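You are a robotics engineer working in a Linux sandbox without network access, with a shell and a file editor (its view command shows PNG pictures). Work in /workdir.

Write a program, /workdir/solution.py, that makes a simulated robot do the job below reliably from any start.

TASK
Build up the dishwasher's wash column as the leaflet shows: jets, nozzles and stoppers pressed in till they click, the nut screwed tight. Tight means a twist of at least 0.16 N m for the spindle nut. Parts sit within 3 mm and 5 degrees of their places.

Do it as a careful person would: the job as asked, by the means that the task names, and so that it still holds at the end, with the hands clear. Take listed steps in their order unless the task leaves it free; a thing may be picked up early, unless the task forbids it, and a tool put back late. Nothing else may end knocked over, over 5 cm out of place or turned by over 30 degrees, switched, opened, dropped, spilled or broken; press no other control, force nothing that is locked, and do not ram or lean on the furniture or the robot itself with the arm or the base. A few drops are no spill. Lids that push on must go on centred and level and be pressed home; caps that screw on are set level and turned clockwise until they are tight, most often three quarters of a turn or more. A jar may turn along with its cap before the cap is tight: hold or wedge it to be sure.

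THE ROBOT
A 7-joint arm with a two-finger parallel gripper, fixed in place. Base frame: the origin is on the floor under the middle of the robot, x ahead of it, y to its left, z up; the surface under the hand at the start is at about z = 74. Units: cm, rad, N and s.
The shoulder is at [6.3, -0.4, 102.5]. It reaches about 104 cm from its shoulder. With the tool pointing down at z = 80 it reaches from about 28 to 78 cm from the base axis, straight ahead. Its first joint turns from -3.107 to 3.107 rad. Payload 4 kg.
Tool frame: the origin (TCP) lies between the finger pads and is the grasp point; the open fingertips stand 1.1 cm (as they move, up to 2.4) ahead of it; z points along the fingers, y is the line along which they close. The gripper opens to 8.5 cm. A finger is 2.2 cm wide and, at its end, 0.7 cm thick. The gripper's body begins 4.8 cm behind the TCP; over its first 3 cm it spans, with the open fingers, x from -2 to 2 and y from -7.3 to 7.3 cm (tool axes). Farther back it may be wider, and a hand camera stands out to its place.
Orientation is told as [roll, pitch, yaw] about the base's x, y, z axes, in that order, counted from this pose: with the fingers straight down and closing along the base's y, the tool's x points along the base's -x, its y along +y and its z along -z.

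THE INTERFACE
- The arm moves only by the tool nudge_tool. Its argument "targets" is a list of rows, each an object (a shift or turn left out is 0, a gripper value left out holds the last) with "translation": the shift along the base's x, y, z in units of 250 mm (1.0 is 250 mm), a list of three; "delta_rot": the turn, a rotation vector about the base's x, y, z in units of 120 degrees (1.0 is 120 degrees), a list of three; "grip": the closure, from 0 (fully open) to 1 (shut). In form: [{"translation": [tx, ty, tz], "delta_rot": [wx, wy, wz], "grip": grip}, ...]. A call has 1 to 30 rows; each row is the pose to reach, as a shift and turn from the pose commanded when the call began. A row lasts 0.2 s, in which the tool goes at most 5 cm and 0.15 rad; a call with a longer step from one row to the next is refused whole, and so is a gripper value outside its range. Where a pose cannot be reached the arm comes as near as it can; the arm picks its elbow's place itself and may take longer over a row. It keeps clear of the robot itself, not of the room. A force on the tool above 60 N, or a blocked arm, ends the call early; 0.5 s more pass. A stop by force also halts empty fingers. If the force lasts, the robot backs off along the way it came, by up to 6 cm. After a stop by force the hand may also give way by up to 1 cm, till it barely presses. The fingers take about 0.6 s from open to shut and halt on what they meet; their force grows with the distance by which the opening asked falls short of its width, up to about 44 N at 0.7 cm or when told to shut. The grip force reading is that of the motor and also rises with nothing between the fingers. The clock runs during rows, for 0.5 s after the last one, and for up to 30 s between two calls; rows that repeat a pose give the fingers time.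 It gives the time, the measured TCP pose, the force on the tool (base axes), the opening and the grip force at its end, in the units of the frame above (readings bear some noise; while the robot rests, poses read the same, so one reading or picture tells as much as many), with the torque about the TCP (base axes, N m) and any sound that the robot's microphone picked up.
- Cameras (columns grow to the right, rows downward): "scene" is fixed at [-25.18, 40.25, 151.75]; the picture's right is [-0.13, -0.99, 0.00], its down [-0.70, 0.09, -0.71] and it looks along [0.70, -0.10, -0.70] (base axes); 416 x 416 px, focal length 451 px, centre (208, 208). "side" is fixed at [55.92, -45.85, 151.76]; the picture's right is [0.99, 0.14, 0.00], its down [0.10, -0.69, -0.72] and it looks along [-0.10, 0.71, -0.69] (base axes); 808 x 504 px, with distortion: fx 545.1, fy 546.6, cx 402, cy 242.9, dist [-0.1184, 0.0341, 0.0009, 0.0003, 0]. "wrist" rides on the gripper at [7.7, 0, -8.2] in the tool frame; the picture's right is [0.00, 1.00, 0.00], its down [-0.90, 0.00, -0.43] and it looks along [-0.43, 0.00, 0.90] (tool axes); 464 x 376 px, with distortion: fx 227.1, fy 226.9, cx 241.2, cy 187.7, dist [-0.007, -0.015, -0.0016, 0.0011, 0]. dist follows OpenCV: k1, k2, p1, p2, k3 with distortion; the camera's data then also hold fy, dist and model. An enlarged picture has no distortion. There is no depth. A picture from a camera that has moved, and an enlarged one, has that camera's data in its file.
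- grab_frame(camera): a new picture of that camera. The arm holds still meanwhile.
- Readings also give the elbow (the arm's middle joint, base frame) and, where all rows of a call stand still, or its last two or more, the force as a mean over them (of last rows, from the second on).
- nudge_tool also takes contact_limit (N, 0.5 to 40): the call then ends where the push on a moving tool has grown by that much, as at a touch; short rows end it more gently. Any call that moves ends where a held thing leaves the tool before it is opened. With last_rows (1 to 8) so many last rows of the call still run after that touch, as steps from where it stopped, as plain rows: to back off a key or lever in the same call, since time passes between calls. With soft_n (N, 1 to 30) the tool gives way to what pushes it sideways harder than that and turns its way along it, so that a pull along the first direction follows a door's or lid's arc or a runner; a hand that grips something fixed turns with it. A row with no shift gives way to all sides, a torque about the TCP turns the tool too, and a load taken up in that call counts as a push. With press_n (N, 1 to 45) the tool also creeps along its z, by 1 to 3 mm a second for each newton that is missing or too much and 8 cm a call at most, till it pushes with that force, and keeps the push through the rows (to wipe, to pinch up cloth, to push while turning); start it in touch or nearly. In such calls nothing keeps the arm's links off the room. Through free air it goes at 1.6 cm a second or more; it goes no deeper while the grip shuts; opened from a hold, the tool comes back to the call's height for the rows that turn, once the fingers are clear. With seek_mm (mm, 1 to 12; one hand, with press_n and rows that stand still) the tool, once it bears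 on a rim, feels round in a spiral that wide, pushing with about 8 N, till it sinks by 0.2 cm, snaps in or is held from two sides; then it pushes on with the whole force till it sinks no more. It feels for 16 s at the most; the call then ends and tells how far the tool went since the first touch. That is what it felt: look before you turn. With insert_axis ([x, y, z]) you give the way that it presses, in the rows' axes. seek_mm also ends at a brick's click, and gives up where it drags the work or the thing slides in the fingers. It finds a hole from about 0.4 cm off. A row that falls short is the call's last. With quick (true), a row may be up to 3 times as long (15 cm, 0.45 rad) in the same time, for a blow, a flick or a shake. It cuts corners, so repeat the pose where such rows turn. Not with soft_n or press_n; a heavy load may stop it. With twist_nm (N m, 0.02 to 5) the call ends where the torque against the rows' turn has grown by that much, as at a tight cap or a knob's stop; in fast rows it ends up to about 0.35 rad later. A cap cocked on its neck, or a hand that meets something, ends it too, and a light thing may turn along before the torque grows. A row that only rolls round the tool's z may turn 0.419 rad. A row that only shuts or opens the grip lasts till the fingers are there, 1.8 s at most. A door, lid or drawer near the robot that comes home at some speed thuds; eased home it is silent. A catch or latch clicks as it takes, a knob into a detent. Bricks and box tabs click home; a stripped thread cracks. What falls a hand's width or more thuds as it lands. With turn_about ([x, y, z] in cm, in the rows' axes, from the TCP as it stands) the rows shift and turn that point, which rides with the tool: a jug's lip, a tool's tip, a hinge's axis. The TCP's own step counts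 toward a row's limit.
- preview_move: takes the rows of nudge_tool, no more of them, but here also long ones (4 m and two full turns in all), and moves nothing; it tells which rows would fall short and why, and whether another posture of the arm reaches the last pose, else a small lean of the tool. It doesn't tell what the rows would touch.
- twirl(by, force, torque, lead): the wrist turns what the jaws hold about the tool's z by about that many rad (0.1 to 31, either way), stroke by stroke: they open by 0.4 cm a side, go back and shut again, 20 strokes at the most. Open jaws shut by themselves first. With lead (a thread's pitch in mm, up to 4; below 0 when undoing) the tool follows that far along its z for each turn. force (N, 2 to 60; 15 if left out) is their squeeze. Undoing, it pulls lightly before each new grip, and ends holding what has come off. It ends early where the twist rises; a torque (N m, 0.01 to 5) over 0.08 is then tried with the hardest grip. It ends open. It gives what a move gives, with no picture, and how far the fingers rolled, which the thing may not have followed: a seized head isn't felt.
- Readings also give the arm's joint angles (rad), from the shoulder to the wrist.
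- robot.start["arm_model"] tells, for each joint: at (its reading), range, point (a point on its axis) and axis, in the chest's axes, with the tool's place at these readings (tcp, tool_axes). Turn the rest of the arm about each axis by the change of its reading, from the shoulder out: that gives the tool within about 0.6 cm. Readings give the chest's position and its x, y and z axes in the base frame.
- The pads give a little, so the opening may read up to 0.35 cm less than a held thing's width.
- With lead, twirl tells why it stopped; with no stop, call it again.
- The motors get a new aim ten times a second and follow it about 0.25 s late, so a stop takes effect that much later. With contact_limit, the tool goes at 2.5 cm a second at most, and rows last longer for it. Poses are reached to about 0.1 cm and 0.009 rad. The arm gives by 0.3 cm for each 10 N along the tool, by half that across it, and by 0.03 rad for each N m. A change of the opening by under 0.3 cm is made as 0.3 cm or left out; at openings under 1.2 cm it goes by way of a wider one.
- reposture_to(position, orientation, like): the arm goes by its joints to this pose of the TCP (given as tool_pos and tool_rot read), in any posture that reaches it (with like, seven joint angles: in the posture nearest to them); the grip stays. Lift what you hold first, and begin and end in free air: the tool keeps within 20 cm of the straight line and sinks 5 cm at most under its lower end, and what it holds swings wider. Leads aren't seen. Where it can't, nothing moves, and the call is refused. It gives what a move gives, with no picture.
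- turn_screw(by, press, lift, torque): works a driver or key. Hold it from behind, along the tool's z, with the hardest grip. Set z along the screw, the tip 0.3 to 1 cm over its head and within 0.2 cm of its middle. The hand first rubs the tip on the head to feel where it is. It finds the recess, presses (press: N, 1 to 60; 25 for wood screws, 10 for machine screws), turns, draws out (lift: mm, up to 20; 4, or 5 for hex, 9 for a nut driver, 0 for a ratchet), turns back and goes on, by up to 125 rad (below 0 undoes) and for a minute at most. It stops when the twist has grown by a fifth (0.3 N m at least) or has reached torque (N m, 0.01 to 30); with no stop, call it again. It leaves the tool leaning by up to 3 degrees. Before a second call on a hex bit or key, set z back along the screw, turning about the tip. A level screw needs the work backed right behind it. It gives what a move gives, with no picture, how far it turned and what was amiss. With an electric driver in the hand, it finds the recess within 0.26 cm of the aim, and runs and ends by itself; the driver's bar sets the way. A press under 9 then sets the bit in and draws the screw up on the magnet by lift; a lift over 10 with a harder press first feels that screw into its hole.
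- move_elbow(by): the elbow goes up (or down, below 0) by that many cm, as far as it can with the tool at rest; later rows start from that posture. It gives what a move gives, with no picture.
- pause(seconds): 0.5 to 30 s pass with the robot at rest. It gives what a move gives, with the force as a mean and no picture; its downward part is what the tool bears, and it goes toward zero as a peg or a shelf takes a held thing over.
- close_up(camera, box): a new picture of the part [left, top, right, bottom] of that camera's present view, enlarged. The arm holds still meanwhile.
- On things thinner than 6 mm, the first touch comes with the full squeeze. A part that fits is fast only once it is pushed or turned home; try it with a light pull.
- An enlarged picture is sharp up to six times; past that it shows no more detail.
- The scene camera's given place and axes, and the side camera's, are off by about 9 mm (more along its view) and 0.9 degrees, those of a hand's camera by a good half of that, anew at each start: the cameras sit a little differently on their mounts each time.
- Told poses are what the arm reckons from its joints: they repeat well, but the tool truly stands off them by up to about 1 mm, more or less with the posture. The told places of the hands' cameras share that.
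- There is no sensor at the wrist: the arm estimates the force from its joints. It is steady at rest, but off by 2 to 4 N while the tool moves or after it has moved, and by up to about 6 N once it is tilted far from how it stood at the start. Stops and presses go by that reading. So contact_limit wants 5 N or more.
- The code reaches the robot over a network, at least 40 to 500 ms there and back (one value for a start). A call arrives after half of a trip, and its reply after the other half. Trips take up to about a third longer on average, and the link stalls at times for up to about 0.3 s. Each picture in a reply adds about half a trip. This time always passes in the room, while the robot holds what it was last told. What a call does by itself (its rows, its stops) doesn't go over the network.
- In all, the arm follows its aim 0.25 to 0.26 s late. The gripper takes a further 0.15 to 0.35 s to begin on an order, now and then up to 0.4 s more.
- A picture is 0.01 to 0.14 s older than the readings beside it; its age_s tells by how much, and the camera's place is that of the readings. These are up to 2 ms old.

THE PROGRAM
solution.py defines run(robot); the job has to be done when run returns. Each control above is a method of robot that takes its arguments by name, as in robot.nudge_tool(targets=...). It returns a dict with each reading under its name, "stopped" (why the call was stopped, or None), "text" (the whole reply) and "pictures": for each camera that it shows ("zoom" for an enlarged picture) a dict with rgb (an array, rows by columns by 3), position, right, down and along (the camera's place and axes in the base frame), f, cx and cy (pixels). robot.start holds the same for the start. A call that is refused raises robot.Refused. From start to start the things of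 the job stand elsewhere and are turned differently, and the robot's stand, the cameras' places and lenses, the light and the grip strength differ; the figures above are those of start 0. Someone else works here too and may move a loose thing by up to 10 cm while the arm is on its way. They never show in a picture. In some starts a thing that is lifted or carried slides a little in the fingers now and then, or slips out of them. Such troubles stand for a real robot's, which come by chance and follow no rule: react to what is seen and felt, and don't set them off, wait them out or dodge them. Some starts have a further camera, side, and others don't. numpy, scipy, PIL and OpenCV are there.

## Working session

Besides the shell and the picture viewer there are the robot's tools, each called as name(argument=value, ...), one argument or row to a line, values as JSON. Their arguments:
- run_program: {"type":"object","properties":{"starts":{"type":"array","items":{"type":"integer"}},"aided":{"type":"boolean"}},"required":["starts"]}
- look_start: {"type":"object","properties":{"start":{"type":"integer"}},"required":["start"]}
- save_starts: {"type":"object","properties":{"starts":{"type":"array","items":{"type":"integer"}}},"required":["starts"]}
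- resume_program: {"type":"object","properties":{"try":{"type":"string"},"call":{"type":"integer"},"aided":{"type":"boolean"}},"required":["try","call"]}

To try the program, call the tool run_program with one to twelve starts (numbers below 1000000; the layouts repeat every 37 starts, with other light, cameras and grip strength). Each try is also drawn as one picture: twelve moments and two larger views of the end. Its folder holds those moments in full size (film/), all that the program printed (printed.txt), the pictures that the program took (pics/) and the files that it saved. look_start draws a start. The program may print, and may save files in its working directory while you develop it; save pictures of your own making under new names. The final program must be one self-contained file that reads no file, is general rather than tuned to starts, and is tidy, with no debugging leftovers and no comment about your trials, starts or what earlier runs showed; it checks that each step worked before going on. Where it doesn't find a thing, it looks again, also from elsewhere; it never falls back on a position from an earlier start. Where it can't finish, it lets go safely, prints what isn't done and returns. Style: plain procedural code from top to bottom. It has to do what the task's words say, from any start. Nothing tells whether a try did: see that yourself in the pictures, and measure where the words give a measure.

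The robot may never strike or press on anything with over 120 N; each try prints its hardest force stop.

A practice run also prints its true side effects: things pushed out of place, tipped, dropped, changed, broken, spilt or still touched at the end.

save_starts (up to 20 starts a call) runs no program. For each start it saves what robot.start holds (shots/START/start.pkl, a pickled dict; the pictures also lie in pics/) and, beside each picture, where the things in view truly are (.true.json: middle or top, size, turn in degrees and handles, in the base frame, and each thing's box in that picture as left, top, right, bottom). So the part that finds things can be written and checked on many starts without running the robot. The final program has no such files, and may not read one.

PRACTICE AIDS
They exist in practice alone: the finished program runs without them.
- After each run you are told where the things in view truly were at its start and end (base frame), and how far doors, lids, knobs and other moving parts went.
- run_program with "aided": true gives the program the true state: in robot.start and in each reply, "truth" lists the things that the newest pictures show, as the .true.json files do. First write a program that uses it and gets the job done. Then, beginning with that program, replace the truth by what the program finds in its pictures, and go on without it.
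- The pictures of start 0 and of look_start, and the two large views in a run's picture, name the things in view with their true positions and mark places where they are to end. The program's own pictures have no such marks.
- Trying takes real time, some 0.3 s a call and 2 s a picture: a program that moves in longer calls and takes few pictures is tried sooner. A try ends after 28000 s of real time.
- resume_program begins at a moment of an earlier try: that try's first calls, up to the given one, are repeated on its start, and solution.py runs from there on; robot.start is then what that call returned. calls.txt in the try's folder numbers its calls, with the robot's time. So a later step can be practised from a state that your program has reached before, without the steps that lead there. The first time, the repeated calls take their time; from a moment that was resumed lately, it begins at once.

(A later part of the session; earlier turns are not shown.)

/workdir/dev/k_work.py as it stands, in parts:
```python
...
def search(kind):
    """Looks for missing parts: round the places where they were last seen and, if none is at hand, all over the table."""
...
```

View /workdir/m.png

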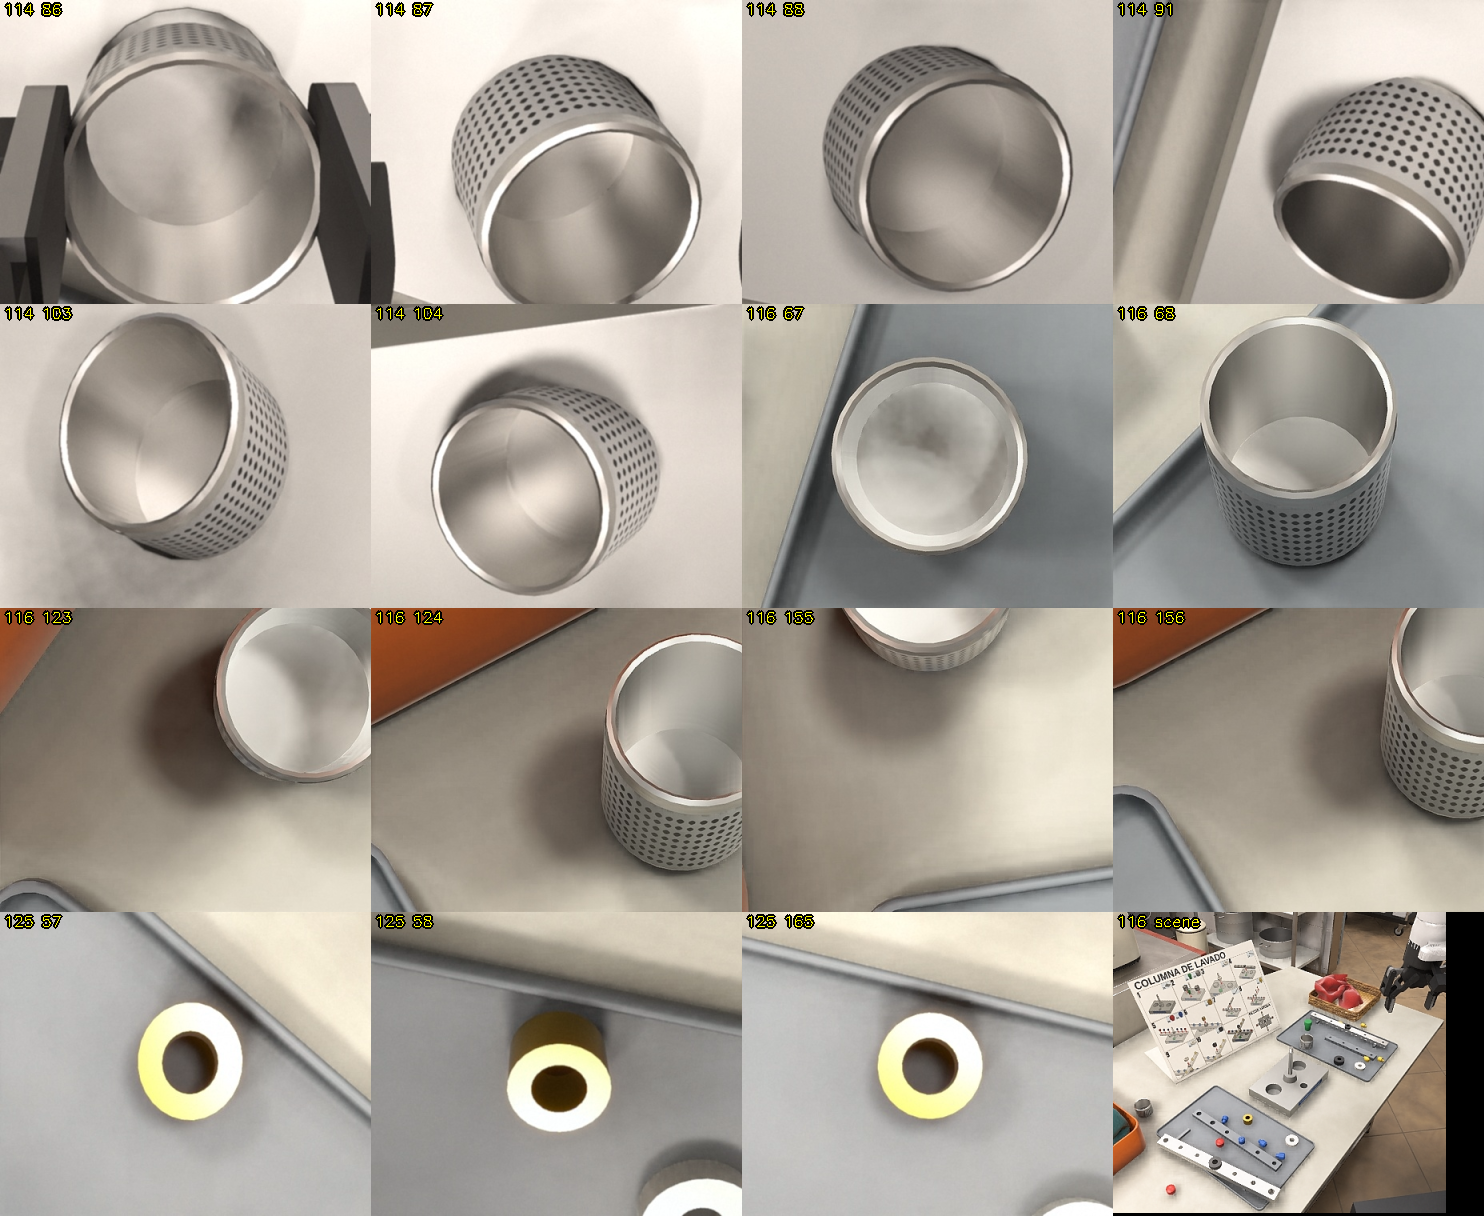

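```bash
cd /workdir/dev; cat > t49.py <<'E'
import glob,re,sys,numpy as np
num=r'(-?[\d.]+)'
S={};N={}
for f in sorted(glob.glob('/workdir/runs/%s_*/out.txt'%sys.argv[1])):
    kind=None;first=None
    for l in open(f):
        m=re.search(r'MOUNT (.*)',l)
        if m: kind=m.group(1)
        m=re.search(r'   seat \[.*lean (\S+) head (\S+) short',l)
        if m: lean,head=map(float,m.groups()); first=last=None; n=0
        m=re.search(r'\.feel_in 7 p \[%s, %s, %s\]'%(num,num,num),l)
        if m and first is None: first=np.array(m.groups(),float)
        m=re.search(r'seek .*\[%s, %s, %s\]'%(num,num,num),l)
        if m: last=np.array(m.groups(),float); n+=1
        m=re.search(r'fed h (\S+)',l)
        if m and kind not in('jet','nozzle','stopper'):
            N.setdefault(kind,[]).append((first is not None,float(m.group(1))))
            if first is not None and last is not None:
                a=np.arctan2(first[1],first[0]-6)+np.radians(head); d=last-first
                S.setdefault(kind,[]).append((d[0]*np.cos(a)+d[1]*np.sin(a),-d[0]*np.sin(a)+d[1]*np.cos(a),(d[0]*(first[0]-6)+d[1]*first[1])/np.hypot(first[0]-6,first[1])))
for k in N:
    s=np.array(S.get(k,[[0,0,0]])); print(k,'stops %d/%d'%(sum(a for a,_ in N[k]),len(N[k])),'seeks',len(s),'ahead,aside,radial',np.round(np.mean(s,0),2),np.round(np.std(s,0),2), [h for a,h in N[k] if a] if k=='cup' else '')
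E
python3 t49.py '03[123]'; echo; python3 t49.py 037; grep -h "cal True" ../runs/037*/out.txt | cut -c1-120
```

```text
bung stops 18/37 seeks 14 ahead,aside,radial [-0.18  0.03 -0.04] [0.17 0.12 0.2 ] 
cup stops 21/72 seeks 21 ahead,aside,radial [-0.22 -0.02 -0.17] [0.12 0.11 0.14] [0.22, 0.24, 0.31, 0.11, 0.25, 0.27, 0.11, 0.16, 0.48, 1.21, 0.18, 0.19, 0.23, 0.31, 0.25, 0.99, 0.17, 0.25, 0.12, 0.22, 0.2]
ring stops 56/66 seeks 36 ahead,aside,radial [-0.14  0.   -0.14] [0.07 0.07 0.07] 
wash arm stops 25/36 seeks 25 ahead,aside,radial [-0.1   0.01 -0.06] [0.17 0.08 0.1 ] 
bush stops 32/32 seeks 29 ahead,aside,radial [-0.11 -0.01 -0.11] [0.05 0.07 0.05] 
rinse arm stops 32/32 seeks 17 ahead,aside,radial [-0.05 -0.02 -0.05] [0.08 0.08 0.09] 
nut stops 30/30 seeks 3 ahead,aside,radial [-0.13  0.04 -0.12] [0.03 0.04 0.03] 

bung stops 4/12 seeks 2 ahead,aside,radial [-0.18 -0.04 -0.14] [0.13 0.06 0.1 ] 
cup stops 6/23 seeks 1 ahead,aside,radial [0. 0. 0.] [0. 0. 0.] [1.78, 1.79, 0.23, 0.13, 1.73, 0.3]
ring stops 15/19 seeks 9 ahead,aside,radial [-0.14 -0.02 -0.14] [0.07 0.07 0.08] 
wash arm stops 5/10 seeks 4 ahead,aside,radial [-0.07  0.02 -0.09] [0.07 0.08 0.05] 
bush stops 9/9 seeks 9 ahead,aside,radial [-0.16 -0.01 -0.16] [0.05 0.06 0.05] 
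rinse arm stops 9/9 seeks 5 ahead,aside,radial [-0.1  -0.11 -0.18] [0.1  0.17 0.09] 
nut stops 9/9 seeks 1 ahead,aside,radial [0. 0. 0.] [0. 0. 0.] 
   85  76 cal True [ 0.13 -0.31 -0.15  0.01 -0.01  0.  ] [47.84 27.39 76.97]
   88  77 cal True [ 0.05 -0.06 -0.04 -0.01  0.   -0.  ] [47.19 18.91 77.  ]
   97  78 cal True [-0.54  0.12 -0.45 -0.   -0.    0.01] [52.51 29.45 76.95]
   91  74 cal True [ 0.04  0.03 -0.38 -0.01  0.   -0.01] [42.19 37.52 77.01]
   89  78 cal True [ 0.43  0.08  1.    0.   -0.    0.01] [53.73 29.59 76.98]
  103  75 cal True [ 0.07 -0.27 -0.86 -0.   -0.01 -0.  ] [50.78 37.07 77.01]
  106  77 cal True [-0.27 -0.07 -0.66  0.   -0.01 -0.  ] [51.02 30.28 76.95]
   97  74 cal True [-0.5  -0.33  0.02  0.01  0.    0.  ] [42.66 30.95 77.01]
  103  76 cal True [-0.21 -0.19 -0.17 -0.01 -0.    0.01] [40.91 28.86 77.02]
   79  75 cal True [ 0.04 -0.04 -0.19 -0.    0.01  0.01] [53.26 28.18 76.97]
   85  77 cal True [-0.08  0.17  0.26  0.    0.   -0.  ] [49.25 38.3  76.98]
   81  74 cal True [-0.53  0.15  1.   -0.    0.    0.  ] [41.69 31.29 77.01]
```

```bash
cd /workdir/dev; wc -l [a-y]_*.py; cat a_head.py e_cal.py
```

```text
   70 a_head.py
   99 b_geom.py
  139 c_pic.py
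  170 d_hand.py
   36 e_cal.py
   72 f_look.py
  161 g_room.py
   92 h_find.py
  221 i_survey.py
  282 j_grasp.py
  501 k_work.py
   81 m_run.py
 1924 total
"""Builds up the dishwasher's wash column in the order of the leaflet.

Lengths are in cm, angles in rad, forces in N. A pose is a position and a rotation matrix. The
hand's attitude is told by its heading (where the side with the camera points) and its lean about
the closing line (above 0 the camera is on the upper side).
"""
import cv2
import numpy as np
from scipy.optimize import least_squares
from scipy.spatial.transform import Rotation

UP = np.array([0.0, 0.0, 1.0])

# Turned parts as (radius, height) outlines. Height 0 is the face that a part is seated on.
PROFILE = {
    'jet': [(0, -0.8), (0.36, -0.8), (0.45, -0.68), (0.45, 0), (0.8, 0), (0.8, 1.1), (0.48, 1.4), (0.2, 1.4), (0, 1.4)],
    'nozzle': [(0, -0.8), (0.22, -0.8), (0.32, -0.68), (0.32, 0), (0.7, 0), (0.7, 1.1), (0.42, 1.4), (0.1, 1.4), (0, 1.4)],
    'stopper': [(0, -0.8), (0.48, -0.8), (0.6, -0.68), (0.6, 0), (1.0, 0), (1.0, 1.0), (0, 1.25)],
    'bung': [(0, -2.2), (0.88, -2.2), (1.0, -2.08), (1.0, 0), (1.3, 0), (1.3, 1.25), (1.15, 1.4), (0, 1.4)],
    'ring': [(0.65, 0), (1.6, 0), (1.6, 0.8), (0.65, 0.8)],
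    'bush': [(0.65, 0), (1.2, 0), (1.2, 1.6), (0.65, 1.6)],
    'nut': [(0.62, 0), (1.6, 0), (1.6, 1.5), (0.62, 1.5)],
    'cup': [(0, 0), (1.9, 0), (2.15, 0.4), (2.15, 3.1), (2.15, 3.4), (1.95, 3.4), (1.95, 0.28), (0, 0.28)],
}
COLOURED, TWO_SIDED, IN_WELLS = ('jet', 'nozzle', 'stopper', 'bung'), ('ring', 'bush', 'nut'), ('cup', 'bung')
# The parts that are pressed in: their arm, and their holes' distances from its hub.
PLUGS = {'stopper': ('wash arm', [14.4]), 'jet': ('wash arm', [5.2, 10.0]), 'nozzle': ('rinse arm', [6.5, 13.0])}
# How a part is held: its radius there, the stretch of its height that the pads touch, the height that they
# should stay above, and how far over its seat it may be let go.
HOLD = {'jet': (0.8, 0, 1.1, 0.05, 0.4), 'nozzle': (0.7, 0, 1.1, 0.05, 0.4), 'stopper': (1.0, 0, 1.0, 0.05, 0.4),
        'bung': (1.3, 0, 1.25, -0.2, 1.0), 'cup': (2.15, 2.3, 3.4, 1.9, 0.9), 'ring': (1.6, 0, 0.8, -0.2, 3.2), 'bush': (1.2, 0, 1.6, 0, 2.5),
        'nut': (1.6, 0, 1.5, 0.2, 0.0), 'wash arm': (1.5, -1.6, 0, -1.6, 2.5), 'rinse arm': (1.15, -1.2, 0.4, -1.2, 2.5)}
# A part that is let go at more than this tilt falls back on its head.
TIPS_BACK = 2.0
# By this angle a spray arm lags behind the fingers that swing it.
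FINGER_PLAY = 0.008
# Spray arms, from the middle of the upper face. rock is how far they tilt freely on the spindle, give how much further
# for each N cm, and holes are (distance from the hub, radius).
ARM = {
    'wash arm': dict(length=32.0, width=3.0, depth=1.6, hub=(1.5, 1.0), rock=0.05, give=0.00006, holes=[(5.2, 0.52), (10.0, 0.52), (14.4, 0.67)]),
    'rinse arm': dict(length=29.0, width=2.2, depth=1.2, hub=(1.15, 0.8), rock=0.067, give=0.00016, holes=[(6.5, 0.38), (13.0, 0.38)]),
}
# The column, from the middle of its block's upper face.
BLOCK = (20.0, 14.0, 3.0)
CUP_WELLS, CUP_WELL_RADIUS = [(6.2, 1.2), (-6.2, 1.2)], 2.275
BUNG_WELL, BUNG_WELL_RADIUS = (0.0, -4.7), 1.075
WELL_DEPTH, BOSS_HEIGHT, SPINDLE_HEIGHT = 2.2, 2.0, 11.35
THICKNESS = {'ring': 0.8, 'wash arm': 2.6, 'bush': 1.6, 'rinse arm': 2.0}

# The trays, from the middle of the floor: the rack's middle and length, its holes, and the side of the arm's two rests.
TRAY = {
    'wash tray': dict(rack=(0.0, 27.8), holes=[(-12.5, 0.5), (-7.5, 0.5), (-2.5, 0.5), (2.5, 0.5), (7.5, 0.65), (12.5, 0.65)], rests=7.0),
    'rinse tray': dict(rack=(-5.0, 17.8), holes=[(-12.5, 0.36), (-7.5, 0.36), (-2.5, 0.36), (2.5, 0.36)], rests=-7.0),
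}
TRAY_SIZE, TRAY_FLOOR, RIM = (34.0, 22.0), 0.4, 0.4
# How many there are of each part, in the order in which they are looked for.
COUNT = {'wash arm': 1, 'rinse arm': 1, 'jet': 4, 'stopper': 2, 'bung': 1, 'ring': 2, 'bush': 1, 'nozzle': 4, 'cup': 2, 'nut': 1}

LEAFLET = ['bung', 'cup', 'cup', 'ring', 'wash arm'] + ['stopper'] * 2 + ['jet'] * 4 + ['bush', 'rinse arm'] + ['nozzle'] * 4 + ['ring', 'nut']
NUT_TWIST, NUT_PITCH = 0.35, 1.75

state = {}


class Setback(Exception):
    """A move went wrong, and the step has to be taken up anew."""


class Unfinished(Exception):
    """The job cannot be carried on."""


# ---------------------------------------------------------------- calibration

def pad_edges(view, side):
    """The outline of one open pad's flank, which the hand's camera sees."""
    edges = np.vstack([segment((1.1, side * 4.4, 0.66), (1.1, side * 4.85, 0.66), 0.02)]
                      + [segment((1.1, side * y, 0.5), (1.1, side * y, -1.3), 0.1) for y in (4.435, 4.935)])
    return placed(edges, *view['hand'])


def solve_camera(pad_views, column_views, pos, yaw):
    """The hand camera's mounting error and the column's pose, from pictures of the pads and of the column.

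    Returns them in one vector, and the share of the edges that they fit.
    """
    guess = np.r_[state['camera error'], pos, yaw]

    def outlines(x):
        column = placed(outline('column', None), x[6:9], turned(x[9] * UP))
        return ([(view, pad_edges(view, side), 2.0) for view, side in pad_views]
                + [(view, column, 1.0) for view in column_views])

    def misses(x, marks):
        return np.concatenate([((project(corrected(view, x[:6]), edges[:, :3]) - found) * normals).sum(1) * weight * trust
                               for (view, edges, trust), (found, normals, weight) in zip(outlines(x), marks)]
                              + [x[:3], x[3:6] * 60] + [[(x[8] - pos[2]) * 10]] * 100)

    for index, reach in enumerate((4, 4, 3, 2, 2)):
        marks = []
        for view, edges, trust in outlines(guess):
            view = corrected(view, guess[:6])
            marks.append(snap(view, edges, reach, best_shift(view, edges, view['f'] / (8 if trust > 1 else 15))[0] if index == 0 else 0))
        result = least_squares(misses, guess, args=(marks,), loss='soft_l1' if index == 0 else 'cauchy', x_scale='jac')
        guess = result.x
    return guess, np.mean(np.abs(result.fun[result.fun != 0]) < 1.2)
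```

```bash
cd /workdir/dev; cat k_work.py
```

```text
# ---------------------------------------------------------------- looking after things

def screened_by(things, pos, rot):
    """A test for fit: which points of a thing at this pose lie under or behind these parts."""
    def hidden(view, points):
        rays, found = unit(points @ rot.T + pos - view['pos']), np.zeros(len(points), bool)
        for thing in things:
            if thing['kind'] in ARM:
                arm = ARM[thing['kind']]
                for z in thing['pos'][2] - [0, arm['depth']]:
                    local = (view['pos'] + rays * (z - view['pos'][2]) / rays[:, 2:] - thing['pos']) @ thing['rot']
                    found |= (np.abs(local[:, :2]) < [arm['length'] / 2 + 0.1, arm['width'] / 2 + 0.1]).all(1)
            else:
                found |= np.linalg.norm(np.cross(rays, centre_of(thing) - view['pos']), axis=1) < HOLD[thing['kind']][0] + 0.45
        return found

    return hidden


def carried():
    """The held part in the base frame."""
    held = state['held']
    return dict(held, pos=state['pos'] + state['rot'] @ held['pos'], rot=state['rot'] @ held['rot'])


def plugs_seen(arm, view, yaw):
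    """How many of an arm's plugs a view shows where they would be at this yaw."""
    spots = [(plug['kind'], project(view, arm['pos'] + turned(yaw * UP) @ plug['spot'] + 0.8 * UP)) for plug in riders(arm)]
    return sum(colour_mask(sample(view['smooth'], pixel[None, None]), kind).item() for kind, pixel in spots if in_picture(view, pixel))


def refit_arm(arm, view, yaws):
    """A mounted arm's pose as a view shows it, tried from these yaws, and the share of its outline that is seen."""
    covers = [thing for thing in state['things'] if thing.get('mounted') and thing['pos'][2] > arm['pos'][2] - 0.1 and thing is not arm]
    now, trials = bearing(arm['rot'][:, 0]), []
    for yaw in yaws:
        turn_arm_model(arm, yaw)
        hidden = screened_by(covers + ([carried()] if state['held'] else []), arm['pos'], arm['rot'])
        trials.append(fit([view], arm['kind'], arm['pos'], arm['rot'], [0.06, 0.06, 0.03, 0.004, 0.004, 0.1], (8, 5, 3, 2, 2), hidden=hidden))
    turn_arm_model(arm, now)
    return max(trials, key=lambda trial: trial[2] + 0.15 * plugs_seen(arm, view, bearing(trial[1][:, 0])))


def turn_to(arm, yaw):
    """The least turn that lays an arm along this yaw."""
    return wrap(2 * (yaw - bearing(arm['rot'][:, 0]))) / 2


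def sight_arms():
    """Looks at the mounted arms from above and notes how they are turned. Only its plugs can tell an arm's ends apart."""
    arms = mounted('rinse arm') + mounted('wash arm')
    view = look_at(arms[0]['pos'], 24)
    if not view:
        raise Setback('the arms cannot be looked at')
    for arm in arms:
        edges, turns = outline(arm['kind'], None), np.radians(np.arange(-180, 180))
        yaws = bearing(arm['rot'][:, 0]) + turns
        scores = np.tile([best_shift(view, placed(edges, arm['pos'], turned(yaw * UP)), 2)[1] for yaw in yaws[:180]], 2)
        scores += [0.1 * plugs_seen(arm, view, yaw) - 0.003 * abs(turn) for yaw, turn in zip(yaws, turns)]
        tops = [index for index in np.argsort(-scores) if scores[index] == scores.take(range(index - 2, index + 3), mode='wrap').max()]
        _, rot, share = refit_arm(arm, view, yaws[tops[:6]])
        if share < 0.3 and arm is arms[0]:
            raise Setback(f'the {arm["kind"]} is not seen on the spindle')
        yaw = bearing(arm['rot'][:, 0]) + turn_to(arm, bearing((rot if share > 0.3 else arms[0]['rot'])[:, 0]))
        turn_arm_model(arm, yaw + np.pi * (plugs_seen(arm, view, yaw + np.pi) > plugs_seen(arm, view, yaw) + 0.6))


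def swing(arm, yaw):
    """Turns a mounted arm to a yaw, with one of its ends between the fingers."""
    sight_arms()
    path, width = swing_path(arm, yaw), ARM[arm['kind']]['width']
    if not path:
        raise Setback(f'the {arm["kind"]} cannot be turned')
    pos, rot = path[0]
    travel(pos + 4 * UP, rot, width + 1.6)
    expect(move(pos, step=0.5, contact_limit=8))
    set_width(width + 0.15)
    if not follow(path[1:], contact_limit=14)['stopped']:
        settle(*path[-1])
    turn_arm_model(arm, bearing(arm['rot'][:, 0]) + heading_of(state['rot']) - heading_of(rot))
    set_width(width + 1.6)
    shift(4 * UP)
    sight_arms()


def align_arms():
    """Turns the mounted arms to lie along and across the base. Returns whether they do."""
    arms = mounted('wash arm') + mounted('rinse arm')
    for _ in range(12):
        sight_arms()
        crooked = [arm for arm in arms if abs(turn_to(arm, proper_yaw(arm['kind']))) > 0.011]
        if not crooked:
            return True
        arm, other = crooked[0], arms[crooked[0] is arms[0]]
        turn = turn_to(arm, proper_yaw(arm['kind']))
        aside = turn_to(other, bearing(arm['rot'][:, 0]) + np.clip(turn / 2, -0.4, 0.4) + np.pi / 2)
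        options = [(arm, turn), (arm, turn - np.copysign(np.pi, turn))] + [(other, aside)] * int(abs(aside) > 0.1) + [(arm, turn / 2), (arm, turn / 4)]
        for which, angle in options:
            if swing_path(which, bearing(which['rot'][:, 0]) + angle):
                swing(which, bearing(which['rot'][:, 0]) + angle)
                break
    return False


def lose(part):
    """Notes that a part is no longer where it was thought to be."""
    state['things'] = others(part)
    state['last seen'].append((part['kind'], centre_of(part)))


def search(kind):
    """Looks for missing parts: round the places where they were last seen and, if none is at hand, all over the table."""
    while state['last seen']:
        lost, place = state['last seen'].pop()
        count, place = missing(lost), np.r_[place[:2], min(place[2], state['table'] + 1) if apart(place, state['column']['pos']) > 12 else place[2]]
        for span in (14, 30):
            view = look_at(place, span) if missing(lost) == count else None
            for fallen in (False, True):
                if view and missing(lost) == count:
                    find_in([view], lost, fallen, tries=2)
        found = examine(lost, place, 0.0, []) if missing(lost) == count and lost not in ARM else None
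        state['things'] += [found] if found else []
    for radius, spread in ((58, 1.04), (44, 1.3), (52, 1.43)):
        if not loose(kind):
            views = survey(azimuth(state['column']['pos']), spread, radius)
            for fallen in (False, True):
                find_in(views, kind, fallen, tries=4)
    if not loose(kind):
        raise Unfinished(f'no {kind} is to be found')


# ---------------------------------------------------------------- taking and laying down

def at_height(part, height, view):
    """The part, slid along the view's line of sight till its centre is at this height. One picture tells distance poorly."""
    sight = centre_of(part) - view['pos']
    return dict(part, pos=part['pos'] + sight * (height - centre_of(part)[2]) / sight[2])


def refit_loose(part, reach):
    """A part as a picture from here shows it near its known place, or None if it doesn't lie there like that."""
    kind, view = part['kind'], picture_of(centre_of(part), 18 if part['kind'] in ARM else 8)
    offset = match(view, kind, part['pos'], part['rot'], reach)[0]
    pos, rot, share = fit([view], kind, part['pos'], part['rot'], [reach, reach, 0.2, 0.01, 0.01, 0.1], (7, 5, 3, 2, 2), shifts=[offset])
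    return at_height(dict(part, pos=pos, rot=rot), centre_of(part)[2], view) if share > 0.45 else None


def sight_held():
    """The held part as a picture shows it in the base frame, the share of its outline that is seen, and the picture.

    A slight turn in the fingers is believed only where the outline is clear.
    """
    part = carried()
    kind, view = part['kind'], picture_of(centre_of(part), 12 if part['kind'] in ARM else 3.5 + 1.5 * HOLD[part['kind']][0])
    part['pos'] = state['pos'] + state['rot'] @ (state['as seen'] or state['held'])['pos']
    for turn in (0.1, 0.002):
        near, far = (fit([view], kind, part['pos'], part['rot'], [0.3, 0.05, 0.3, 0.002, turn, 0.002], (7, 5, 3, 2, 2), state['rot'], shifts)
                     for shifts in (None, [match(view, kind, part['pos'], part['rot'], 1.2)[0]]))
        pos, rot, share = far if far[2] > near[2] + 0.05 else near
        if share > 0.7 or np.linalg.norm(turn_between(part['rot'], rot)) > 0.12:
            break
    return dict(part, pos=pos, rot=rot), share, view


def in_fingers(part):
    return in_hand(part, state['pos'], state['rot'], part['width'])


def touch_down(grip, pos):
    """Lowers the open fingers till they touch the ground. Returns by how much that is higher than was thought."""
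    ground = pos[2] + grip['floor'] - grip['pos'][2] + (tip_reach(grip['opening']) - tip_reach(grip['held']['width'])) * abs(grip['rot'][2, 2])
    expect(move(np.r_[pos[:2], ground + 0.4], step=0.5, contact_limit=8))
    touched = shift(-0.75 * UP, step=0.08, contact_limit=5)['stopped']
    if state['pos'][2] > ground + 0.28:
        raise Setback('a finger met something')
    return state['pos'][2] - ground if touched else 0.0


def take(grip):
    """Picks a part up. It is looked at once more from just above, and again when the fingers have shut."""
    part, rot, width = grip['part'], grip['rot'], grip['held']['width']
    part.update(tried=part.get('tried', []) + [rot], parked=part.get('parked') and not part.get('tried'))
    travel(grip['pos'] + 3.5 * UP, rot, grip['opening'])
    seen = refit_loose(part, 1.0)
    if not seen:
        lose(part)
        raise Setback(f'the {part["kind"]} is not where it was')
    moved, turn = centre_of(seen) - centre_of(part), turn_between(part['rot'], seen['rot'])[2]
    part.update(seen)
    if np.linalg.norm(moved) > 0.4 or abs(turn) > 0.1:
        part['tried'].pop()
        raise Setback(f'the {part["kind"]} has moved')
    pos = centre_of(part) + turned(turn * UP) @ (grip['pos'] + moved - centre_of(part))
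    rot = turned(turn * UP) @ rot
    settle(pos + 3 * UP, rot)
    if grip['pos'][2] - grip['floor'] < 0.12:
        rise = touch_down(grip, pos) * UP
        pos, part['pos'] = pos + rise, part['pos'] + rise
    else:
        expect(move(pos, step=0.5, contact_limit=8))
    settle(pos, rot)
    set_width(0)
    if not (width - 0.45 if grip['for_seat'] else 0.5 * width) < state['width'] < width + 0.4:
        set_width(grip['opening'])
        lose(part)
        raise Setback(f'the fingers missed the {part["kind"]}')
    state['things'], state['held'] = others(part), in_hand(part, state['pos'], state['rot'], state['width'] + 0.1)
    if grip['for_seat']:
        seen, _, view = sight_held()
        state['held'], state['as seen'] = in_fingers(at_height(seen, centre_of(part)[2], view)), in_fingers(seen)
    expect(shift(3 * UP, step=1.5))


def check_width():
    if state['width'] < state['held']['width'] - 0.5:
        raise Setback(f'the {state["held"]["kind"]} has left the fingers')


def check_hold():
    """Makes sure by a picture that the held part sits in the fingers as before; if it does not, notes how it sits now."""
    seen, share, _ = sight_held()
    now, before = in_fingers(seen), state['as seen']
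    slide, sight = centre_of(now) - centre_of(before), unit(centre_of(before) - CAMERA)
    if np.linalg.norm(slide - 0.7 * (slide @ sight) * sight) > 0.1 or abs(upright_lean(now) - upright_lean(before)) > 0.08:
        state['held'] = dict(now, pos=now['pos'] + centre_of(state['held']) - centre_of(before))
        state['as seen'] = now if share > 0.3 else None
        raise Setback(f'the {now["kind"]} has slid in the fingers')


def let_go(rise=3.5):
    """Opens the fingers a little and lifts them. Returns the part as it was let go."""
    part = carried()
    set_width(part['width'] + 0.9)
    state['held'] = state['as seen'] = None
    shift(rise * UP, step=2)
    return dict(kind=part['kind'], pos=part['pos'], rot=part['rot'])


def shove(part, start, end, rot):
    """Pushes a part out into the open with the shut fingertips."""
    travel(start + 3 * UP, rot, 0)
    lose(part)
    expect(move(start, step=0.3, contact_limit=6))
    move(end, step=0.2, contact_limit=8)
    shift(3 * UP)


def park():
    """Lays the held part down on a clear place, and looks at how it has come to rest."""
    way = parking(state['held'], parking_places(), room_map(state['things'], 0.8))
    if not way:
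        raise Unfinished(f'there is no place to lay the {state["held"]["kind"]} down')
    travel(way['pos'] + 2 * UP, way['rot'])
    shift(-2.5 * UP, step=0.2, contact_limit=5)
    shift(0.1 * UP)
    part = let_go()
    found = examine(part['kind'], centre_of(part), bearing(part['rot'][:, 0]), [])
    if found:
        state['things'].append(dict(found, parked=True))
    else:
        lose(part)


# ---------------------------------------------------------------- mounting

def mouth(seat):
    """How far over its seat a part begins to go in."""
    kind = seat['kind']
    if on_spindle(kind):
        return state['column']['pos'][2] + SPINDLE_HEIGHT - seat['pos'][2] + (ARM[kind]['depth'] if kind in ARM else 0)
    return -PROFILE[kind][0][1] if kind in PLUGS else WELL_DEPTH


def sight_hole(seat):
    """Where a hole of a mounted arm is, seen in a picture from here, so that the errors of hand and camera drop out."""
    arm = seat['mounted']
    turns = np.array([0, -0.15, 0.15, -0.3, 0.3, -0.5, 0.5, -0.75, 0.75, -1.0, 1.0]) / abs(seat['spot'][0])
    pos, rot, share = refit_arm(arm, picture_of(seat['pos'], 13), bearing(arm['rot'][:, 0]) + turns)
    if share < 0.6:
        sight_arms()
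        raise Setback(f'the {arm["kind"]} has turned')
    turn_arm_model(arm, bearing(rot[:, 0]))
    seat['pos'] = arm['pos'] + arm['rot'] @ seat['spot']
    return pos + rot @ seat['spot']


def feel_in(way):
    """Lowers the held part into its well or onto the spindle, and feels round where it meets a rim or the spindle's shoulder.

    A cup would tilt in the fingers, so it is left to slide home once its foot is in. Returns the hand's position with the
    part on its seat, or None if it has not gone in.
    """
    seat, rot, kind = way['seat'], way['rot'], way['seat']['kind']
    over = seat['pos'] - rot @ state['held']['pos'] + (mouth(seat) + 1.5) * UP
    inside = mouth(seat) - {'nut': 0.18, 'cup': 0.3}.get(kind, 0.8)
    enough = min(inside, way['short'] + {'bung': 0.35, 'cup': np.inf, 'nut': np.inf}.get(kind, 1.5))
    travel(over, rot)
    for ahead, aside in ((0, 0), (0, 0), (0.35, 0), (-0.35, 0), (0, 0.35), (0, -0.35)):
        check_hold()
        pos = seat['pos'] - rot @ state['held']['pos'] + ahead * flat(heading_of(rot)) + aside * rot[:, 1]
        settle(pos + (mouth(seat) + 0.5) * UP, rot)
        if not shift(-min(1.5, mouth(seat)) * UP, step=0.2, contact_limit=7)['stopped']:
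            move(pos + (way['short'] or -0.6) * UP, step=0.5, contact_limit=7)
        for spiral in (3, 2):
            if state['pos'][2] > pos[2] + enough:
                act('nudge_tool', targets=[{}] * 2, press_n=8, seek_mm=spiral, insert_axis=[0, 0, -1])
        check_width()
        if state['pos'][2] < pos[2] + inside:
            return pos
        move(np.r_[state['pos'][:2], over[2]], rot)
    return None


def bear_on(seat, offsets):
    """Moves the hand by these offsets while it pushes on an arm. Returns how high it would stand if the arm did not give."""
    pos, rot = state['aim']
    expect(follow([(pos + offset, rot) for offset in offsets]))
    state['aim'] = pos + offsets[-1], rot
    return state['pos'][2] + ARM[seat['mounted']['kind']]['give'] * seat['spot'][0] ** 2 * state['reply']['force'][2]


def slide_in(way):
    """Sets the held plug down short of its hole, and draws it along the arm till it drops in.

    The push keeps the arm from spinning away. Returns the hand's position with the plug on its seat, or None.
    """
    seat, rot = way['seat'], way['rot']
    over = seat['pos'] - rot @ state['held']['pos'] + (mouth(seat) + 1.5) * UP
    travel(over, rot)
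    for aside in (0, 0, 0.15, -0.15, 0.3, -0.3):
        check_hold()
        pos = sight_hole(seat) - rot @ state['held']['pos']
        outward = unit(seat['mounted']['rot'] @ seat['spot'])
        start = pos - 0.5 * outward + aside * np.cross(UP, outward)
        settle(start + (mouth(seat) + 0.5) * UP, rot)
        if move(start + (mouth(seat) - sag(seat) - 0.7) * UP, step=0.2, contact_limit=6)['stopped']:
            before, past = bear_on(seat, [-0.12 * UP, -0.25 * UP]), (pos - state['pos']) @ outward
            draw = [(past + 0.45) * share * outward for share in np.arange(1, 8) / 7]
            after = bear_on(seat, draw + [(past + back) * outward - depth * UP for back, depth in ((0.45, 0.1), (0.4, 0.2), (0.25, 0.25), (0.1, 0.25))])
            check_width()
            if 'snap' in state['heard'] or after < before - 0.15:
                return pos
        shift(1.5 * UP, step=0.3)
        move(np.r_[state['pos'][:2], over[2]], rot)
    return None


def press():
    """Pushes straight down, harder and harder, till a plug clicks home. Returns whether it did."""
    pos, rot = state['aim']
    for depth in np.arange(0.8, 3.7, 0.35):
        if 'snap' in state['heard'] or state['reply']['force'][2] > 36 or move(pos - depth * UP, rot, step=0.2)['stopped']:
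            break
        state['aim'] = pos - depth * UP, rot
    return 'snap' in state['heard']


def sits(seat, reach=0.3, slant=0.09):
    """Whether a picture from here, or else one from above, shows a part upright on this seat, and not stuck higher up in a well."""
    def fitted(view, lift, shifts):
        def sunk(_, points):
            return seat['pos'][2] + lift + points[:, 2] < state['column']['pos'][2]

        return fit([view], kind, seat['pos'] + lift * UP, seat['rot'], [0.08, 0.08, 0.3, 0.05, 0.05, 0.05], (9, 7, 5, 3, 2), shifts=shifts, hidden=sunk)

    kind = seat['kind']
    for look in (picture_of, look_at):
        view = look(centre_of(seat), 20 if kind in ARM else 8)
        if view:
            trials = [fitted(view, lift, shifts) for lift in ((0, 1) if kind in IN_WELLS else (0,))
                      for shifts in (None, [match(view, kind, seat['pos'] + lift * UP, seat['rot'], 0.4)[0]])]
            least = max([0.35] + [share for pos, _, share in trials[2:] if pos[2] > seat['pos'][2] + 0.6])
            if any(share > least and np.linalg.norm(pos - seat['pos']) < reach and rot[2, 2] > np.cos(slant) for pos, rot, share in trials):
                return True
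    return False


def press_with_fingertips(plug):
    """Presses a plug home that was left standing in its hole."""
    sight_arms()
    offset, rot = pressing(plug)
    travel(plug['pos'] + offset + 2 * UP, rot, 0)
    top = sight_hole(plug) + offset
    if not sits(plug, 0.7, 0.3):
        lose(plug)
        return
    travel(top + UP, rot, 0)
    settle(top + UP, rot)
    shift(-2.7 * UP, step=0.2, contact_limit=7)
    plug['standing'] = not press()
    move(top + 0.3 * UP, rot, step=0.3)
    shift(3 * UP)


def push_into_well(seat):
    """Pushes a part down in its well with the fingertips. Returns whether its top is felt where it should be."""
    width = 3.3 if seat['kind'] == 'cup' else 0
    offset, rot = pressing(seat, width)
    travel(seat['pos'] + offset + 3.5 * UP, rot, width)
    touched = shift(-4.6 * UP, step=0.2, contact_limit=12)['stopped']
    height = (state['pos'] - seat['pos'] - offset)[2]
    shift(3 * UP)
    return touched and abs(height) < 0.2


def tighten(seat):
    """Screws the nut down till the twist has risen twice running. The hand starts with the nut between its fingers."""
    level, rises = state['held']['pos'][2], 0
    state['held'] = state['as seen'] = None
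    for _ in range(14):
        stopped = act('twirl', by=2 * np.pi, force=25, torque=NUT_TWIST, lead=NUT_PITCH)['stopped']
        rises = rises + 1 if stopped and 'torque' in stopped else 0
        if rises == 2:
            break
        settle(np.r_[seat['pos'][:2], max(state['pos'][2], seat['pos'][2] + level)], attitude(heading_of(state['rot'])))
    set_width(5)
    shift(4 * UP)
    return rises == 2 and sits(seat)


def put_on_seat(way):
    """Mounts the held part, and notes it as mounted once that is checked."""
    seat, kind = way['seat'], way['seat']['kind']
    state['heard'] = ''
    pos = slide_in(way) if kind in PLUGS else feel_in(way)
    if pos is None:
        park()
        return
    if kind == 'nut':
        done = tighten(seat)
    elif kind in PLUGS:
        seat['standing'], done = not press(), True
        move(pos + way['short'] * UP, way['rot'], step=0.25)
        let_go()
    else:
        shift(0.1 * UP)
        let_go()
        done = sits(seat) or kind in IN_WELLS and push_into_well(seat)
    if done:
        state['things'].append(seat)
    else:
        lose(seat)
    if done and kind in ARM:
        sight_arms()


def regain():
    """After a setback: notes whether the part is still held, and lifts the hand clear."""
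    if state['held'] and state['width'] < state['held']['width'] - 0.5:
        lose(carried())
        state['held'] = state['as seen'] = None
    shift(3 * UP, step=1.5)
    if state.pop('fell short', False):
        straighten_arm()


def trim_clutter(part):
    """Narrows the things round a part a little on the map, on which they stand wider than they are."""
    room, near = state['room'], np.zeros(state['room']['size'], np.uint8)
    cv2.circle(near, np.int32(cells_of(room, centre_of(part))).tolist(), int(8 / room['cell']), 1, cv2.FILLED)
    state['clutter'] = np.where(near, cv2.erode(state['clutter'], disc(room, room['cell'])), state['clutter'])


def fetch(kind):
    """Takes a part of this kind, or first makes room for that by swinging an arm aside or by pushing the part into the open."""
    search(kind)
    part = loose(kind)[0]
    for _ in range(4):
        grip, arm, yaw = plan(kind)
        if grip:
            return swing(arm, yaw) if arm else take(grip)
        push = shoving(part)
        if push:
            return shove(part, *push)
        trim_clutter(part)
    raise Unfinished(f'the {kind} lies where the hand cannot take it')


def mount(kind):
    """Finds a part of this kind, and keeps at it till it is mounted."""
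    count, setbacks = len(mounted(kind)), 0
    for _ in range(30):
        standing = [plug for plug in mounted(kind) if plug.get('standing')]
        try:
            if standing:
                press_with_fingertips(standing[0])
            elif len(mounted(kind)) > count:
                return
            elif not state['held']:
                setbacks = 0
                fetch(kind)
            elif state['as seen'] and setbacks < 3 and (way := seating(state['held'], seat_maps(kind))):
                put_on_seat(way)
            else:
                park()
        except Setback:
            setbacks += 1
            regain()
    raise Unfinished(f'the {kind} could not be mounted')
```

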